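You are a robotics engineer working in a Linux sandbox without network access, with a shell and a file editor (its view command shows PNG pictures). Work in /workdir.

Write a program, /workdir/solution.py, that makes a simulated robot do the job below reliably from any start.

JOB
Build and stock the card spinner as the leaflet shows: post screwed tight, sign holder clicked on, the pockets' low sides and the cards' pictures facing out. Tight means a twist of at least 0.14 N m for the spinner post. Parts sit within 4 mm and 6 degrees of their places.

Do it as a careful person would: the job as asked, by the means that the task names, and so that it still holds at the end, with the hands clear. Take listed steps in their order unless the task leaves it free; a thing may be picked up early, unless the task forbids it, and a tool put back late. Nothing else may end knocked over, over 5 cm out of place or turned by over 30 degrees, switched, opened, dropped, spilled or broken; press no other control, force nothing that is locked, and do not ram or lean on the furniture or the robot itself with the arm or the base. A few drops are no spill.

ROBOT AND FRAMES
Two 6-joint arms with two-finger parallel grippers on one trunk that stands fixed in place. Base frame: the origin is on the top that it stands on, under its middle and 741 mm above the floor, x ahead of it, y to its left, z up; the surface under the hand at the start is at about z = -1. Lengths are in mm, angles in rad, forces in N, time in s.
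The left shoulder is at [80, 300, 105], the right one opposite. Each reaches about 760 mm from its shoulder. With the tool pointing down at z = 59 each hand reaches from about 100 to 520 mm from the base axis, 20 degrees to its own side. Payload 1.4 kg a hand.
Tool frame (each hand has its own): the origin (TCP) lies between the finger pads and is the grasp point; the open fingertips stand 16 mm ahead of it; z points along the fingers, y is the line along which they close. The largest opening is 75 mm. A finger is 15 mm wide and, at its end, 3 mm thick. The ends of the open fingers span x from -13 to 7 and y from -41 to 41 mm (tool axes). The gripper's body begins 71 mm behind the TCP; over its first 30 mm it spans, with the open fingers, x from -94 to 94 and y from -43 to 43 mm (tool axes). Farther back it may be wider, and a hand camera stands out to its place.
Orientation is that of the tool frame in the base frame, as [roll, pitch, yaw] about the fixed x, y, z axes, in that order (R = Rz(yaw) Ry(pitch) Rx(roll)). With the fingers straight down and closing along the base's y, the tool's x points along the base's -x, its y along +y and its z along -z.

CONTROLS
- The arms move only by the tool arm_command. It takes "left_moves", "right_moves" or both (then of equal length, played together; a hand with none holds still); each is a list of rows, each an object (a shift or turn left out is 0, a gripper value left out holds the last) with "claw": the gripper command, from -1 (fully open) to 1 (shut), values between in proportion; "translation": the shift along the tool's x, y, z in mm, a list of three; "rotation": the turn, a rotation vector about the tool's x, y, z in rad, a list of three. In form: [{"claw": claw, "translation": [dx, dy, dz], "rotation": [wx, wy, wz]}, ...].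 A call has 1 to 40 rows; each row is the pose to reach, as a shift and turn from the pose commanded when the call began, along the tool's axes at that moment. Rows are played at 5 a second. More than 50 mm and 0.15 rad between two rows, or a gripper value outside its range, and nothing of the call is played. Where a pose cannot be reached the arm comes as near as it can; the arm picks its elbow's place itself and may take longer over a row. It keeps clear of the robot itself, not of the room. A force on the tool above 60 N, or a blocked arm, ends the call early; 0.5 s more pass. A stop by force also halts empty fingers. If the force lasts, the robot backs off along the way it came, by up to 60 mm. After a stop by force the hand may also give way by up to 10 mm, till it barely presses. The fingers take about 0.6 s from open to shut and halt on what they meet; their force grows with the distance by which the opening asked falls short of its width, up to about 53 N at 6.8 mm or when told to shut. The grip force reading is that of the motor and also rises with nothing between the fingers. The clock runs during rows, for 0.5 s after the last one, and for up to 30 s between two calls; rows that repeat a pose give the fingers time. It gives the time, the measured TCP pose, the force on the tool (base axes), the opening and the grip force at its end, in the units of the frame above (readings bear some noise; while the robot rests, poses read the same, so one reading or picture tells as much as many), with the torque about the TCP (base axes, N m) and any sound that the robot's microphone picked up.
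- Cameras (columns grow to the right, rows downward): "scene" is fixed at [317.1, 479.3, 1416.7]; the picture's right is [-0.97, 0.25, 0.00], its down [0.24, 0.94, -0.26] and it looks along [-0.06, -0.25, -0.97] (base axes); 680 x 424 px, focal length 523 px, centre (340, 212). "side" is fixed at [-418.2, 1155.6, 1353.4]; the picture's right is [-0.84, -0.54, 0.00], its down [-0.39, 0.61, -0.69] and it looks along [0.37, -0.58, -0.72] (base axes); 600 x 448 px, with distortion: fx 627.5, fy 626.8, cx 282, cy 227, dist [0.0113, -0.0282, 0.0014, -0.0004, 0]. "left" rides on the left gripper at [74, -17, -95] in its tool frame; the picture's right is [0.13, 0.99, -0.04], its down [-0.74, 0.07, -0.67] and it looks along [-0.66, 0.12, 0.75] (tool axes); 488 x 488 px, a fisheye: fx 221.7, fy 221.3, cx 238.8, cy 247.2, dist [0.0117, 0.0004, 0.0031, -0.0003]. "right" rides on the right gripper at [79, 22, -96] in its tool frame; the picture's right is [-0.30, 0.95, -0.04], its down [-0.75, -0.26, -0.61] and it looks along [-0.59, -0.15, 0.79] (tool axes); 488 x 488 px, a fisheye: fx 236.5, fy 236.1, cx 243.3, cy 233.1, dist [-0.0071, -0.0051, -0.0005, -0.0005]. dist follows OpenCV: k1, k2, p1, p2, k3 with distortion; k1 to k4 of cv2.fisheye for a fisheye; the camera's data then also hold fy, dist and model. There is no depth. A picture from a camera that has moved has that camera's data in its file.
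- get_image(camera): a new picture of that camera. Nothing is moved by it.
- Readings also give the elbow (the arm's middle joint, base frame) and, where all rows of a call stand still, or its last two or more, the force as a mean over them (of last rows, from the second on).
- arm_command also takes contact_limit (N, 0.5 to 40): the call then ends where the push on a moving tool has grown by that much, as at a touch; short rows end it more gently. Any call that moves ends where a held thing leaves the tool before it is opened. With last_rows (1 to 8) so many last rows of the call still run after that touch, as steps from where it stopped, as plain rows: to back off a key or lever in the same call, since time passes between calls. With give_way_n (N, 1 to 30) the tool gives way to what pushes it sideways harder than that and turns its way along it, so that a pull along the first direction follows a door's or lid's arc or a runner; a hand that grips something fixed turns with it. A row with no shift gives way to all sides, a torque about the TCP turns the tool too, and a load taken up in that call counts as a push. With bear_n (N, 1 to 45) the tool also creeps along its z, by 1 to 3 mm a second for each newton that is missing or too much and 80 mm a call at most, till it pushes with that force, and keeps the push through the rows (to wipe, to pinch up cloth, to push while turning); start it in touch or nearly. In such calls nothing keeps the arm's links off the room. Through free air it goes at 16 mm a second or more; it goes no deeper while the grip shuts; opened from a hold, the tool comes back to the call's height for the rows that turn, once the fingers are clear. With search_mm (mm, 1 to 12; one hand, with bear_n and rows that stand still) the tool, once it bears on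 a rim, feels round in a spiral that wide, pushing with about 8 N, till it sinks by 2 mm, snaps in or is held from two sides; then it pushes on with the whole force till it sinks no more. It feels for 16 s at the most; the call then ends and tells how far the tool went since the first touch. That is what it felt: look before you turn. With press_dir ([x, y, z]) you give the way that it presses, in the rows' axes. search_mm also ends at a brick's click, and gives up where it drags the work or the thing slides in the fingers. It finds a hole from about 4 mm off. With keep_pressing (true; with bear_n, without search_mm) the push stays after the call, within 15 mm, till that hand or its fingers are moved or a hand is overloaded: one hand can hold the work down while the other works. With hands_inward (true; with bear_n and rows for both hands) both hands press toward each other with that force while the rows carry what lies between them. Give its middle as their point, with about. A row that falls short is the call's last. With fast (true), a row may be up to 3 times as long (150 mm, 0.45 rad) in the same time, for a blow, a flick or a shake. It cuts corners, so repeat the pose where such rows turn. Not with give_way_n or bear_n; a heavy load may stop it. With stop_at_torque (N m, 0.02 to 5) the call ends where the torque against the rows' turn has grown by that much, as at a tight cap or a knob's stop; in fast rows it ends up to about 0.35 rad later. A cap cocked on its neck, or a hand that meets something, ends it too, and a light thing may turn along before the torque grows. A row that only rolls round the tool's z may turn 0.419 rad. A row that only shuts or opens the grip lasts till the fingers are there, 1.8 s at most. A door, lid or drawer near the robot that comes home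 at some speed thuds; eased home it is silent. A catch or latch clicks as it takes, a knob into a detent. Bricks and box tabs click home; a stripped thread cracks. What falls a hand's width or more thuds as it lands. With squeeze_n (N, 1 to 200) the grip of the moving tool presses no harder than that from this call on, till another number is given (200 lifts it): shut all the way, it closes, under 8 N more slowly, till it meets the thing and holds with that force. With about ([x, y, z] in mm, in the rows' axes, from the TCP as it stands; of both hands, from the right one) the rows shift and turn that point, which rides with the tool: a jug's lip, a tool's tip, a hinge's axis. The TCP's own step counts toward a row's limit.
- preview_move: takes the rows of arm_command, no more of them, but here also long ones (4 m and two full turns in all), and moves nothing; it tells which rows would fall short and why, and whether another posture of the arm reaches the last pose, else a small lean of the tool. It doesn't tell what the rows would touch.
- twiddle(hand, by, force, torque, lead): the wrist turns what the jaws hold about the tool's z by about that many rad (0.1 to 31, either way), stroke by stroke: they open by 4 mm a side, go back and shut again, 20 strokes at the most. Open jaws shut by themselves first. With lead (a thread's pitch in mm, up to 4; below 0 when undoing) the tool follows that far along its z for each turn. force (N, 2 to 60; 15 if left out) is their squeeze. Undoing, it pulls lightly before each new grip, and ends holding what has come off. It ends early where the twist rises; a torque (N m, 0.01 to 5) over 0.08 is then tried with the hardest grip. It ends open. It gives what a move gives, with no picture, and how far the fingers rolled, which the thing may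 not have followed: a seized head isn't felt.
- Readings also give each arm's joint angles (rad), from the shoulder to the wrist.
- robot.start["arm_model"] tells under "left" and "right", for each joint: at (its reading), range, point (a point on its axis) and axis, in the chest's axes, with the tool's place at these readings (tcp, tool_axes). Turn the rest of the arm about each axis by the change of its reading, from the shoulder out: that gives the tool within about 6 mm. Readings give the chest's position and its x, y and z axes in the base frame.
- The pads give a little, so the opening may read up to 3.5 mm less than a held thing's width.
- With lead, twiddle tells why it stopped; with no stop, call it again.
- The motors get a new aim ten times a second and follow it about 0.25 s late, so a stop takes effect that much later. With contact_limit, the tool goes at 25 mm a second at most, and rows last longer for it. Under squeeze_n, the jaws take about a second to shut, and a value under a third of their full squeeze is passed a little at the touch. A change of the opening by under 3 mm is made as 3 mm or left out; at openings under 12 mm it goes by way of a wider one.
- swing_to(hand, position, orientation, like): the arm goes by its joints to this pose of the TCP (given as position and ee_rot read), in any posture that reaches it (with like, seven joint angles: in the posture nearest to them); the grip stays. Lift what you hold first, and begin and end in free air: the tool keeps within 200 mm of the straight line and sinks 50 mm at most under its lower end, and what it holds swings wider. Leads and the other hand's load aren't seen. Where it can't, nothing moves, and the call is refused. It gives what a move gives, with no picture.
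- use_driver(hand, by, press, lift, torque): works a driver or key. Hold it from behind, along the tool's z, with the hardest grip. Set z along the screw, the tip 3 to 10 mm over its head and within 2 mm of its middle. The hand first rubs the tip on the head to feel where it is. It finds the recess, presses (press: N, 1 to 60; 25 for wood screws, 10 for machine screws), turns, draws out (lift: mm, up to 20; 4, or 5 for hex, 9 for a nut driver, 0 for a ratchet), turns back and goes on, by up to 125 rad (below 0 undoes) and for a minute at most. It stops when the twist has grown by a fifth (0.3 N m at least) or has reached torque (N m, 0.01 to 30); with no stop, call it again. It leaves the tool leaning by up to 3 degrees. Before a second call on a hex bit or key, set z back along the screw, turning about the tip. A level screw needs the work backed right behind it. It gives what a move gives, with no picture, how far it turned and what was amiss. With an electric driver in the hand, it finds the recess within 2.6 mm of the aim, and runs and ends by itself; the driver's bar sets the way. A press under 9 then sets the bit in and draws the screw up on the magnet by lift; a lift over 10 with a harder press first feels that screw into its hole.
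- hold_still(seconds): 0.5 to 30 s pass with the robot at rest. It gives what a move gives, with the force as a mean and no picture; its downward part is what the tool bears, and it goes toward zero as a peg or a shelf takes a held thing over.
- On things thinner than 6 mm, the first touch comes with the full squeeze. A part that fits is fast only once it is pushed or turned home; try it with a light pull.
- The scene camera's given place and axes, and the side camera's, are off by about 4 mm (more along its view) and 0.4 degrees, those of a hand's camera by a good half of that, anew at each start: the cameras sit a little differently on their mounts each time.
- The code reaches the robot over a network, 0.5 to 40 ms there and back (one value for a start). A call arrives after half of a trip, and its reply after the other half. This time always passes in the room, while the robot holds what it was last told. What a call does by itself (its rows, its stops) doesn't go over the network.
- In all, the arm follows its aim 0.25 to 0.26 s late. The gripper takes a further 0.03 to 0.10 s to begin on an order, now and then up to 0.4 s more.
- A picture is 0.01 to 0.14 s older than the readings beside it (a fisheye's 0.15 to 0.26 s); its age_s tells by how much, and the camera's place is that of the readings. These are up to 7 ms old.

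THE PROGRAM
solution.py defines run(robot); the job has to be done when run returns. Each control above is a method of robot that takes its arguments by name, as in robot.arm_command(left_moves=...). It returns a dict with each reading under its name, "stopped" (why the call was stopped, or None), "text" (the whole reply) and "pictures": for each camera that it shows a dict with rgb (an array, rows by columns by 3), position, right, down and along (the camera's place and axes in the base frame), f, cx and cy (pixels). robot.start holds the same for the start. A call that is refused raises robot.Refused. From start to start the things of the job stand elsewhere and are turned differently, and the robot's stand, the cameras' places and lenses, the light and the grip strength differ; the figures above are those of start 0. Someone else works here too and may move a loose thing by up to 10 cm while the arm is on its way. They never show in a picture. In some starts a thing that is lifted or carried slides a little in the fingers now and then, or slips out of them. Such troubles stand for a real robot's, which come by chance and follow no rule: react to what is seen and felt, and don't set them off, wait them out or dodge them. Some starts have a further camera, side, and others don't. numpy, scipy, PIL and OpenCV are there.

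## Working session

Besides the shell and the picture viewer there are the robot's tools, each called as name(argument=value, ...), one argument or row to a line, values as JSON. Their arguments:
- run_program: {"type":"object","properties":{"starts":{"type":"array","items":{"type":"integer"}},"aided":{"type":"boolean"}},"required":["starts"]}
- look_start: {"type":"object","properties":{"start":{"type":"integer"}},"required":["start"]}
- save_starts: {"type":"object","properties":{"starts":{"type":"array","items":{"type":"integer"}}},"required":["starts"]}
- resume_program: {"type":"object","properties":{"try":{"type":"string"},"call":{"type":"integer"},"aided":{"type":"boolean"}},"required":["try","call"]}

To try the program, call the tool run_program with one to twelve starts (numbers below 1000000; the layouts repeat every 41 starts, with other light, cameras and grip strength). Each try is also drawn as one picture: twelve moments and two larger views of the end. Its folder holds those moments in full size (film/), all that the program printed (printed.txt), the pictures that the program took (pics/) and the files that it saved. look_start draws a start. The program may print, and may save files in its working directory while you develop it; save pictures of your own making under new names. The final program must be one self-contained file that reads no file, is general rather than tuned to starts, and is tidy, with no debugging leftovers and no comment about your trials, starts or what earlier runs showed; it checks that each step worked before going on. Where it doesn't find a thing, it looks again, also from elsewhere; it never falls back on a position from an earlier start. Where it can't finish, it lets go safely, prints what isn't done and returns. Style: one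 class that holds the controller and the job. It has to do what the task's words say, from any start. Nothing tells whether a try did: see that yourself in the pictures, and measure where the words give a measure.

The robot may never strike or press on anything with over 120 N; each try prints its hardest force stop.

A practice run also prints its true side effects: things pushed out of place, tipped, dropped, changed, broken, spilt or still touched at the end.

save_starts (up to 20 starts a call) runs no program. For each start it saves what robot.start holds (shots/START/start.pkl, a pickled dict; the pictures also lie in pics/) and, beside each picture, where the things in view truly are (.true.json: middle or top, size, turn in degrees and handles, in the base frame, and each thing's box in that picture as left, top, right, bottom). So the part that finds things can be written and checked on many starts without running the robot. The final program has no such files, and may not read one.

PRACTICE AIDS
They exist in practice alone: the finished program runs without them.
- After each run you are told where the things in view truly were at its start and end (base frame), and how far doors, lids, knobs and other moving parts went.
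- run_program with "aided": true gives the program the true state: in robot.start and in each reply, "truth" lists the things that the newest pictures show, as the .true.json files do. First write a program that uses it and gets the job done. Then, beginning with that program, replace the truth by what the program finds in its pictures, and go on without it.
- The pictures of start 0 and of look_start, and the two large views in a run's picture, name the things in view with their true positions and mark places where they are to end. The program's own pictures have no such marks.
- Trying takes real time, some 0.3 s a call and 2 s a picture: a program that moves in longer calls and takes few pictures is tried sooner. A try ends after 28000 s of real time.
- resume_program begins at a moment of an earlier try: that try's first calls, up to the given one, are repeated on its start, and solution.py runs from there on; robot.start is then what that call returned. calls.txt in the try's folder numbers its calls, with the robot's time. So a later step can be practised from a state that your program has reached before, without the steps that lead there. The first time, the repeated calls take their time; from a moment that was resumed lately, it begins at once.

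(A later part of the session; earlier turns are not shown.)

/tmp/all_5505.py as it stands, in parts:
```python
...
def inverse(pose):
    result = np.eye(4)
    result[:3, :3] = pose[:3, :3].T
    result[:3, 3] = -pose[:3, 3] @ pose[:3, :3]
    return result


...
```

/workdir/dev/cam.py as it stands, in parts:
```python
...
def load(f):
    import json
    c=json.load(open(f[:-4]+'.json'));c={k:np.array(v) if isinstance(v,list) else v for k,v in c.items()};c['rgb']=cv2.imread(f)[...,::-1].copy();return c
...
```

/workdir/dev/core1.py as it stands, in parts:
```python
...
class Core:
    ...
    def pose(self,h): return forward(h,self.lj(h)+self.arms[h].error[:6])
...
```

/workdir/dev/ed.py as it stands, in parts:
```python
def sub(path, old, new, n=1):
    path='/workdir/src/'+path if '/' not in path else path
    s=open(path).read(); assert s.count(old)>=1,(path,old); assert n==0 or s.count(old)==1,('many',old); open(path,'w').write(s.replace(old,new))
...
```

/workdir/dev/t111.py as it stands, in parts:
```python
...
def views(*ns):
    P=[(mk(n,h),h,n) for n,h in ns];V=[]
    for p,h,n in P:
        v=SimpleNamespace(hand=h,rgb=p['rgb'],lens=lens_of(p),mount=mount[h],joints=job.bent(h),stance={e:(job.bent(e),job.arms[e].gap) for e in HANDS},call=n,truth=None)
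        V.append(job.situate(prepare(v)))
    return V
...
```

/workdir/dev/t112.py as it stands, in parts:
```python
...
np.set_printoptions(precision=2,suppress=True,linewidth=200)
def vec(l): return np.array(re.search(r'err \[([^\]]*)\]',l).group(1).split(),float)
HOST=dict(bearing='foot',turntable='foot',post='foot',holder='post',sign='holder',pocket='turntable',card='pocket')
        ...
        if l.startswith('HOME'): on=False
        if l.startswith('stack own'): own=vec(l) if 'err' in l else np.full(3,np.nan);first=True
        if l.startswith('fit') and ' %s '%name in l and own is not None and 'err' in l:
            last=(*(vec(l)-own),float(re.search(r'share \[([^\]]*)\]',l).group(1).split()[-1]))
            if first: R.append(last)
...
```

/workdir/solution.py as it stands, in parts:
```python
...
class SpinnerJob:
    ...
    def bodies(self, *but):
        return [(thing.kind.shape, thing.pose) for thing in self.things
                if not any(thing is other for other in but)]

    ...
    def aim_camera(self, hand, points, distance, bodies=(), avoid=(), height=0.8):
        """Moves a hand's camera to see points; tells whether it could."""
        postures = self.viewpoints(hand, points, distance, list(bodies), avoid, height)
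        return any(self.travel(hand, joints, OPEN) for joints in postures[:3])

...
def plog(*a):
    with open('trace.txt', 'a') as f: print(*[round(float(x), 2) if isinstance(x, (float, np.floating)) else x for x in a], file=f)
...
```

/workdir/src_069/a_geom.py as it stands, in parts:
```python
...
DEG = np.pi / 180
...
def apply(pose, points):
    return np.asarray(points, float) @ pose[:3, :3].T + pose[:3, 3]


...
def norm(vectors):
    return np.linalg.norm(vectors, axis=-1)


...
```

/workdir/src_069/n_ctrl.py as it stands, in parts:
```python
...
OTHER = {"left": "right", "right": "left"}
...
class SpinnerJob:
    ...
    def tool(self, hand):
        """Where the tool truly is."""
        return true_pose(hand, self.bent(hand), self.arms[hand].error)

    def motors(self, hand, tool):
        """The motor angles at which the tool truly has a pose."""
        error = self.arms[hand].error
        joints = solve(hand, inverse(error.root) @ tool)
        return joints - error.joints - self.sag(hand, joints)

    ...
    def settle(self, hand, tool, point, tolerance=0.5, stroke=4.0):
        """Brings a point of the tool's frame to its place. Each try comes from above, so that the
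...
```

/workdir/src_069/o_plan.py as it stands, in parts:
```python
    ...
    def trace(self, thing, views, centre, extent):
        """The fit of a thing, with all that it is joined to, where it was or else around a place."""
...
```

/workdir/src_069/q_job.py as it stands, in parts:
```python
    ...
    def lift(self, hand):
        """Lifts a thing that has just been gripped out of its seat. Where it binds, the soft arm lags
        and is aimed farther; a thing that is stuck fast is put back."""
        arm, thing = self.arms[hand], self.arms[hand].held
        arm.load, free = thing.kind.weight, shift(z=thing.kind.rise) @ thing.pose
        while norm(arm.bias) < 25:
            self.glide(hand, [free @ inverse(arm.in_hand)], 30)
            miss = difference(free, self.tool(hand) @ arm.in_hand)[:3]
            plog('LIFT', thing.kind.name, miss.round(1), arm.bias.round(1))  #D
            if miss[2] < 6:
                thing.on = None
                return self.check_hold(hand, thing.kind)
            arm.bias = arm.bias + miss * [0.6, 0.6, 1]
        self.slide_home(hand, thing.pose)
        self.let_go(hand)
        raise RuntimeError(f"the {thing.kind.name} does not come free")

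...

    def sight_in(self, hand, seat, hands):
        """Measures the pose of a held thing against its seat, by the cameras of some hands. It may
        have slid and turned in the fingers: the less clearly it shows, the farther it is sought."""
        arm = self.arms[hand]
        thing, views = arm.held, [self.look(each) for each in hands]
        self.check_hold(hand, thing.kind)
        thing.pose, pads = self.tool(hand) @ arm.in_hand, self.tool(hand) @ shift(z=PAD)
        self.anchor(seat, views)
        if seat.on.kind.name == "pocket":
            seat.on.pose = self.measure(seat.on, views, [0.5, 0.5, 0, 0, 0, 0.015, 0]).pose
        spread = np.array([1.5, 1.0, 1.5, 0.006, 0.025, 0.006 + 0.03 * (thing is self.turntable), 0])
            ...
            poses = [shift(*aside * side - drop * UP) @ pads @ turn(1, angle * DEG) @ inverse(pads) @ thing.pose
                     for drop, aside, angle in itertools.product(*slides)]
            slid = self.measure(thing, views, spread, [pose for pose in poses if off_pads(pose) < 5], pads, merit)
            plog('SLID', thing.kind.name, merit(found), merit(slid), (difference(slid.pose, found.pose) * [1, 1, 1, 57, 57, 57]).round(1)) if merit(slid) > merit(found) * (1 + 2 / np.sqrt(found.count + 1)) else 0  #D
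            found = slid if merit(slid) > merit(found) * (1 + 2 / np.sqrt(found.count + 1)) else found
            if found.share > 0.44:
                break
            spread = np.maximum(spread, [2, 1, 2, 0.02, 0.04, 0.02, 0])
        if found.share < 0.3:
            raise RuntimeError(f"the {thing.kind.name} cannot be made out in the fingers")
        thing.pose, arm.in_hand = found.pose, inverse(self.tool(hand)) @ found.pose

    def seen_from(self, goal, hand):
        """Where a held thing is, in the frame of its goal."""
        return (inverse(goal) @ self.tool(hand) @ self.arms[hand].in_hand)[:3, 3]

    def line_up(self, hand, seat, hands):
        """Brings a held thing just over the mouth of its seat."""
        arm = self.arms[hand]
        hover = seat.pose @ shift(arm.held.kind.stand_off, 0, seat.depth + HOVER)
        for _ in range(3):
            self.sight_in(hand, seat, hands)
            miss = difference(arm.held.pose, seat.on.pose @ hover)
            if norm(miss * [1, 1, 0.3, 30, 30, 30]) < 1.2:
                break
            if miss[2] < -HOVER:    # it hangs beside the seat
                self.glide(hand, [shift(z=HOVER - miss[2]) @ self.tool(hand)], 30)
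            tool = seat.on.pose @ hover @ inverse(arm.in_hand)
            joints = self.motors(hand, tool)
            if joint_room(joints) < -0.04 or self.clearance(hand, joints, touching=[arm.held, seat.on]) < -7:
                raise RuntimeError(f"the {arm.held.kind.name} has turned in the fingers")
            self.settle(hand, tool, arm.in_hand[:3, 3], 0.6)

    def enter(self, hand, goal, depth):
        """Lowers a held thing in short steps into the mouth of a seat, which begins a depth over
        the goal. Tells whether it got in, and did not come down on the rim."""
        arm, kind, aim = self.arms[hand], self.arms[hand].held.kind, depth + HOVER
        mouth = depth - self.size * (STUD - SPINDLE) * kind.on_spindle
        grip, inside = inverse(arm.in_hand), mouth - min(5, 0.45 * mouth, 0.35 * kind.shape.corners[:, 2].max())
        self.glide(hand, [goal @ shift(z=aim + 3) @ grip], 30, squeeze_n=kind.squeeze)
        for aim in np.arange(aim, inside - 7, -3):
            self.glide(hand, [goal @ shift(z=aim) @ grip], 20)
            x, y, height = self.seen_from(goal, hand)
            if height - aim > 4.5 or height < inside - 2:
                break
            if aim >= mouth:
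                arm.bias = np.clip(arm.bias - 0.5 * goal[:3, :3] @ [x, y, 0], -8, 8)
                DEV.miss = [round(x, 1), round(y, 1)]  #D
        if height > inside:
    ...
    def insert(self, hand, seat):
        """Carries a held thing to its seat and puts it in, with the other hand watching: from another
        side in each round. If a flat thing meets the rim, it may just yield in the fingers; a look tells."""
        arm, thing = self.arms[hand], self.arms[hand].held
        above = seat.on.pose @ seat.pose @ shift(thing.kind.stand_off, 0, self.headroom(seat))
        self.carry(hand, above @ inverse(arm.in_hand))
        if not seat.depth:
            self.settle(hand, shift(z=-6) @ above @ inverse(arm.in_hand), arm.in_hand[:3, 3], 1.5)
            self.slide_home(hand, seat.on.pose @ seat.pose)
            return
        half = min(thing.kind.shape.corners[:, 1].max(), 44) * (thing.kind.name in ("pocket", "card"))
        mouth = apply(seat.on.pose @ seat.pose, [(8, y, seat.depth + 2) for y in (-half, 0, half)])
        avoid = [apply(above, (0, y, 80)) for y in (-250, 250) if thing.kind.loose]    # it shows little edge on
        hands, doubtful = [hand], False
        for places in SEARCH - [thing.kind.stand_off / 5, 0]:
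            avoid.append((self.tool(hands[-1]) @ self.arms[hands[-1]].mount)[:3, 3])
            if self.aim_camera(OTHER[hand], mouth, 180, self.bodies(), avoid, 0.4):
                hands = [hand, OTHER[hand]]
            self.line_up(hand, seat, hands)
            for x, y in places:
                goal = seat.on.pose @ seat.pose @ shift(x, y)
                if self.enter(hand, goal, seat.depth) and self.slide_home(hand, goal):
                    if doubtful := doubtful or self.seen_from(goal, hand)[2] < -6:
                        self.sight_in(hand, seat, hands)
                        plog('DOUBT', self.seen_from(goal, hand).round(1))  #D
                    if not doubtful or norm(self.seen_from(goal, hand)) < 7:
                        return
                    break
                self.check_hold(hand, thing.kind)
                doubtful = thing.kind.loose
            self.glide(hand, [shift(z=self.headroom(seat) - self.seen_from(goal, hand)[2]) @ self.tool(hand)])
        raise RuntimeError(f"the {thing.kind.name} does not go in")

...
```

View /workdir/runs/068_start527/film.png

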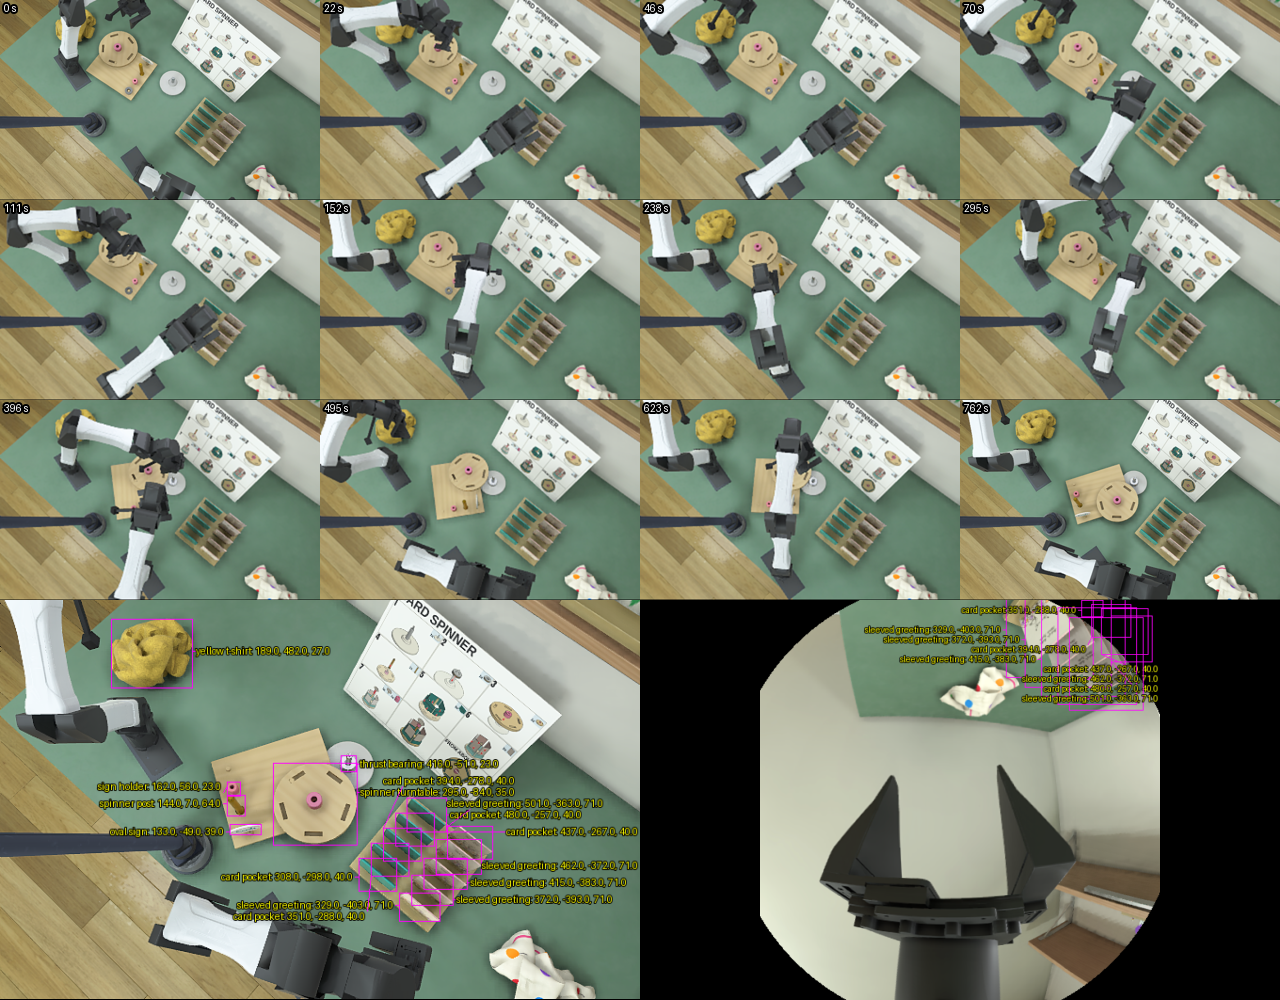

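```bash
cd /workdir && python3 - <<'E'
import re,glob,numpy as np
from numpy.linalg import norm
R=[]
for f in sorted(glob.glob('runs/05[7-9]*/trace.txt')+glob.glob('runs/0[67]*/trace.txt')):
    for l in open(f):
        if l.startswith('LIFT'):
            v=np.array(re.findall(r'-?\d+\.\d*',l),float)
            if len(v)==6: R.append((round(norm(v[:3]+v[3:]),1),f.split('/')[1],l.split()[1],v.tolist()))
A=[r for r in R if r[3][2]<6];print(len(A))
for r in sorted(A,reverse=True)[:10]: print(r)
print()
for r in sorted([r for r in R if r[3][2]>=6],reverse=True)[:10]: print(r)
E
sed -n '/^def give/,/^$/p' src/*.py
```

```text
861
(np.float64(25.7), '068_start527', 'turntable', [12.1, -3.4, 2.5, 7.1, -2.4, 13.5])
(np.float64(14.3), '068_start527', 'turntable', [-4.0, 3.9, 1.2, 2.9, 0.4, 12.4])
(np.float64(13.1), '059_start426', 'turntable', [2.9, 3.0, 0.0, 1.8, 0.1, 11.8])
(np.float64(12.4), '059_start415', 'turntable', [4.7, -0.1, 0.1, 4.6, -2.2, 7.8])
(np.float64(12.3), '059_start440', 'turntable', [2.3, 1.0, 0.6, 2.9, 3.2, 9.7])
(np.float64(12.0), '058_start357', 'turntable', [2.5, -0.3, -1.3, 5.7, -2.2, 9.7])
(np.float64(11.2), '064_start518', 'turntable', [3.0, -0.5, -0.7, 4.7, -1.4, 8.6])
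(np.float64(10.9), '064_start517', 'post', [1.2, 1.4, -1.1, 0.9, 3.6, 10.6])
(np.float64(10.4), '059_start411', 'post', [2.8, 0.2, 0.2, 3.4, -0.1, 8.1])
(np.float64(9.8), '068_start562', 'turntable', [3.0, -1.1, -0.3, 4.0, -1.2, 6.7])

(np.float64(30.8), '068_start527', 'turntable', [8.1, 1.8, 8.5, 2.9, 1.2, 20.1])
(np.float64(30.2), '057_start363', 'turntable', [13.5, -7.4, 6.2, 6.8, -6.8, 11.1])
(np.float64(21.1), '068_start527', 'turntable', [8.0, 2.2, 24.1, -1.8, -0.2, -4.0])
(np.float64(18.4), '068_start527', 'turntable', [11.8, -4.0, 13.5, 0.0, 0.0, 0.0])
(np.float64(18.4), '057_start363', 'turntable', [11.0, -6.5, 14.5, 0.3, -2.9, -3.4])
(np.float64(18.2), '065_start500', 'bearing', [8.0, 0.2, 18.5, -0.7, 0.7, -1.9])
(np.float64(14.2), '058_start357', 'turntable', [9.7, -4.2, 11.8, -0.1, 0.4, -2.0])
(np.float64(13.8), '059_start440', 'turntable', [6.1, 3.2, 12.0, -0.8, 1.4, -0.1])
(np.float64(13.1), '059_start438', 'post', [3.3, 5.6, 12.8, 1.3, -0.7, -1.5])
(np.float64(13.0), '062_start502', 'post', [4.0, 4.6, 13.4, -1.3, 1.0, -2.0])
def give(hand, joints, way=-UP):
    """How far the motors give way to each newton that hangs on the pads, or pushes them another way."""
    places, axes, tool = chain(hand, joints)
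    return (np.cross(apply(tool, PAD * UP) - places, way) * axes).sum(1) / 1000 / STIFFNESS
```

```bash
cd /workdir/dev && cat > t113.py <<'E'
from lib import *
import re
R={}
for f in sorted(glob.glob('/workdir/runs/06[2-8]*/log.pkl')):
    d=pickle.load(open(f,'rb'));by={v['call']:v for v in d['views']}
    L=open(f.replace('log.pkl','trace.txt')).read().split('\n');sh={};own=None;er={}
    for l in L:
        if l.startswith('stack own'): own=np.array(re.search(r'err \[([^\]]*)\]',l).group(1).split(),float) if 'err' in l else None
        if l.startswith('fit '):
            i=int(l.split()[1]);sh[i]=float(re.search(r'share \[([^\]]*)\]',l).group(1).split()[-1])
            if own is not None and 'err' in l: er[i]=norm(np.array(re.search(r'err \[([^\]]*)\]',l).group(1).split(),float)-own)
    last=None
    for i,x in enumerate(d['extra']):
        if x['name'] in('pocket','card','sign') and len(x['calls'])==2 and abs(x['spread'][3]-.006)<1e-6 and i in er and x['calls']!=last:
            last=x['calls'];e=apply(inverse(x['pose']),by[max(x['calls'])]['pose'][:3,3])
            R.setdefault(x['name'],[]).append((np.arcsin(abs(e[0])/norm(e))/DEG,norm(e),sh[i],er[i]))
for k,A in R.items():
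    A=np.array(A);print(k,len(A))
    for lo,hi in((0,10),(10,20),(20,30),(30,45),(45,90)):
        m=(A[:,0]>=lo)&(A[:,0]<hi)
        if m.any(): print('  ',lo,hi,m.sum(),'dist',np.median(A[m,1]).round(),'share',np.percentile(A[m,2],[0,10,50]),'err',np.percentile(A[m,3],[50,90,100]))
E
python3 t113.py
```

```text
pocket 409
   0 10 30 dist 396.0 share [0.49 0.51 0.56] err [0.98 1.58 2.62]
   10 20 24 dist 322.0 share [0.4  0.44 0.53] err [1.16 2.2  5.  ]
   20 30 24 dist 340.0 share [0.46 0.48 0.55] err [0.82 1.18 1.83]
   30 45 37 dist 346.0 share [0.4  0.54 0.58] err [0.99 2.02 7.93]
   45 90 294 dist 318.0 share [0.41 0.54 0.65] err [0.98 1.65 7.95]
card 417
   0 10 11 dist 306.0 share [0.62 0.66 0.71] err [0.85 2.01 2.03]
   10 20 3 dist 282.0 share [0.7  0.7  0.71] err [0.54 0.7  0.73]
   20 30 8 dist 279.0 share [0.61 0.63 0.68] err [1.4  3.36 3.69]
   30 45 75 dist 285.0 share [0.56 0.62 0.66] err [1.15 1.83 3.48]
   45 90 320 dist 286.0 share [0.42 0.59 0.67] err [1.11 2.01 8.06]
sign 89
   45 90 89 dist 287.0 share [0.38 0.47 0.56] err [0.9  1.91 6.26]
```

```bash
cd /workdir && python3 - <<'E'
import sys; sys.path.insert(0,'/workdir/dev')
from ed import *
sub('q_job.py','''    def sight_in(self, hand, seat, hands):
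        """Measures the pose of a held thing against its seat, by the cameras of some hands. It may
        have slid and turned in the fingers: the less clearly it shows, the farther it is sought."""''',
'''    def sight_in(self, hand, seat, hands, least):
        """Measures the pose of a held thing against its seat, by the cameras of some hands. It may
        have slid and turned in the fingers: the less clearly it shows, the farther it is sought.
        Tells whether at least a share of its outline was found."""''')
sub('q_job.py','''        if found.share < 0.3:
            raise RuntimeError(f"the {thing.kind.name} cannot be made out in the fingers")
        thing.pose, arm.in_hand = found.pose, inverse(self.tool(hand)) @ found.pose
''','''        plog('DIM', thing.kind.name, found.share, least, apply(inverse(thing.pose), views[-1].pose[:3, 3]).round()) if found.share < least or least < CLEARNESS[0] else 0  #D
        if found.share >= least:
            thing.pose, arm.in_hand = found.pose, inverse(self.tool(hand)) @ found.pose
        return found.share >= least
''')
sub('q_job.py','''    def line_up(self, hand, seat, hands):
        """Brings a held thing just over the mouth of its seat."""''','''    def line_up(self, hand, seat, hands, least):
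        """Brings a held thing just over the mouth of its seat; tells whether it showed clearly enough for that."""''')
sub('q_job.py','''            self.sight_in(hand, seat, hands)
            miss = difference''','''            if not self.sight_in(hand, seat, hands, least):
                return False
            miss = difference''')
sub('q_job.py','''            self.settle(hand, tool, arm.in_hand[:3, 3], 0.6)
''','''            self.settle(hand, tool, arm.in_hand[:3, 3], 0.6)
        return True

    def watch_line_up(self, hand, seat, avoid):
        """Lines a held thing up with the other hand watching, from another side than the eyes to avoid,
        and from yet others as long as the thing shows dimly. Returns the hands that see it."""
        kind, hands = self.arms[hand].held.kind, [hand]
        half = min(kind.shape.corners[:, 1].max(), 44) * (kind.name in ("pocket", "card"))
        mouth = apply(seat.on.pose @ seat.pose, [(8, y, seat.depth + 2) for y in (-half, 0, half)])
        for least in CLEARNESS:
            if self.aim_camera(OTHER[hand], mouth, 180, self.bodies(), avoid, 0.4):
                hands = [hand, OTHER[hand]]
                avoid = avoid + [self.eye(OTHER[hand])]
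            if self.line_up(hand, seat, hands, least):
                return hands
        raise RuntimeError(f"the {kind.name} cannot be made out in the fingers")
''')
sub('q_job.py','''        half = min(thing.kind.shape.corners[:, 1].max(), 44) * (thing.kind.name in ("pocket", "card"))
        mouth = apply(seat.on.pose @ seat.pose, [(8, y, seat.depth + 2) for y in (-half, 0, half)])
        avoid =''','''        avoid =''')
sub('q_job.py','''            avoid.append((self.tool(hands[-1]) @ self.arms[hands[-1]].mount)[:3, 3])
            if self.aim_camera(OTHER[hand], mouth, 180, self.bodies(), avoid, 0.4):
                hands = [hand, OTHER[hand]]
            self.line_up(hand, seat, hands)
''','''            avoid.append(self.eye(hands[-1]))
            hands = self.watch_line_up(hand, seat, avoid)
''')
sub('q_job.py','''                    if doubtful := doubtful or self.seen_from(goal, hand)[2] < -6:
                        self.sight_in(hand, seat, hands)
                        plog('DOUBT', self.seen_from(goal, hand).round(1))  #D
                    if not doubtful or norm(self.seen_from(goal, hand)) < 7:
                        return
''','''                    if not doubtful and self.seen_from(goal, hand)[2] > -6:
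                        return
                    if self.sight_in(hand, seat, hands, CLEARNESS[-1]) and norm(self.seen_from(goal, hand)) < 7:
                        return
                    plog('DOUBT', self.seen_from(goal, hand).round(1))  #D
                    doubtful = True
''')
sub('q_job.py','''            if miss[2] < 6:
''','''            if miss[2] < 6 and norm(miss + arm.bias) < 20:
''')
sub('n_ctrl.py','''SWAYS = ''','''CLEARNESS = (0.45, 0.42, 0.3)    # the share of a held part's outline that has to show, in one view after another
SWAYS = ''')
sub('n_ctrl.py','''    def motors(self, hand, tool):''','''    def eye(self, hand):
        """Where a hand's camera is."""
        return (self.tool(hand) @ self.arms[hand].mount)[:3, 3]

    def motors(self, hand, tool):''')
E
sed -n '/def watch_line_up/,/def enter/p;/def insert/,/def let_go/p' src/q_job.py; ./build.sh && awk 'length>120' solution.py; ./build.sh exp/e10.py
```

```text
    def watch_line_up(self, hand, seat, avoid):
        """Lines a held thing up with the other hand watching, from another side than the eyes to avoid,
        and from yet others as long as the thing shows dimly. Returns the hands that see it."""
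        kind, hands = self.arms[hand].held.kind, [hand]
        half = min(kind.shape.corners[:, 1].max(), 44) * (kind.name in ("pocket", "card"))
        mouth = apply(seat.on.pose @ seat.pose, [(8, y, seat.depth + 2) for y in (-half, 0, half)])
        for least in CLEARNESS:
            if self.aim_camera(OTHER[hand], mouth, 180, self.bodies(), avoid, 0.4):
                hands = [hand, OTHER[hand]]
                avoid = avoid + [self.eye(OTHER[hand])]
            if self.line_up(hand, seat, hands, least):
                return hands
        raise RuntimeError(f"the {kind.name} cannot be made out in the fingers")

    def enter(self, hand, goal, depth):
    def insert(self, hand, seat):
        """Carries a held thing to its seat and puts it in, with the other hand watching: from another
        side in each round. If a flat thing meets the rim, it may just yield in the fingers; a look tells."""
        arm, thing = self.arms[hand], self.arms[hand].held
        above = seat.on.pose @ seat.pose @ shift(thing.kind.stand_off, 0, self.headroom(seat))
        self.carry(hand, above @ inverse(arm.in_hand))
        if not seat.depth:
            self.settle(hand, shift(z=-6) @ above @ inverse(arm.in_hand), arm.in_hand[:3, 3], 1.5)
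            self.slide_home(hand, seat.on.pose @ seat.pose)
            return
        avoid = [apply(above, (0, y, 80)) for y in (-250, 250) if thing.kind.loose]    # it shows little edge on
        hands, doubtful = [hand], False
        for places in SEARCH - [thing.kind.stand_off / 5, 0]:
            avoid.append(self.eye(hands[-1]))
            hands = self.watch_line_up(hand, seat, avoid)
            for x, y in places:
                goal = seat.on.pose @ seat.pose @ shift(x, y)
                if self.enter(hand, goal, seat.depth) and self.slide_home(hand, goal):
                    if not doubtful and self.seen_from(goal, hand)[2] > -6:
                        return
                    if self.sight_in(hand, seat, hands, CLEARNESS[-1]) and norm(self.seen_from(goal, hand)) < 7:
                        return
                    plog('DOUBT', self.seen_from(goal, hand).round(1))  #D
                    doubtful = True
                    break
                self.check_hold(hand, thing.kind)
                doubtful = thing.kind.loose
            self.glide(hand, [shift(z=self.headroom(seat) - self.seen_from(goal, hand)[2]) @ self.tool(hand)])
        raise RuntimeError(f"the {thing.kind.name} does not go in")

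    def let_go(self, hand):
```

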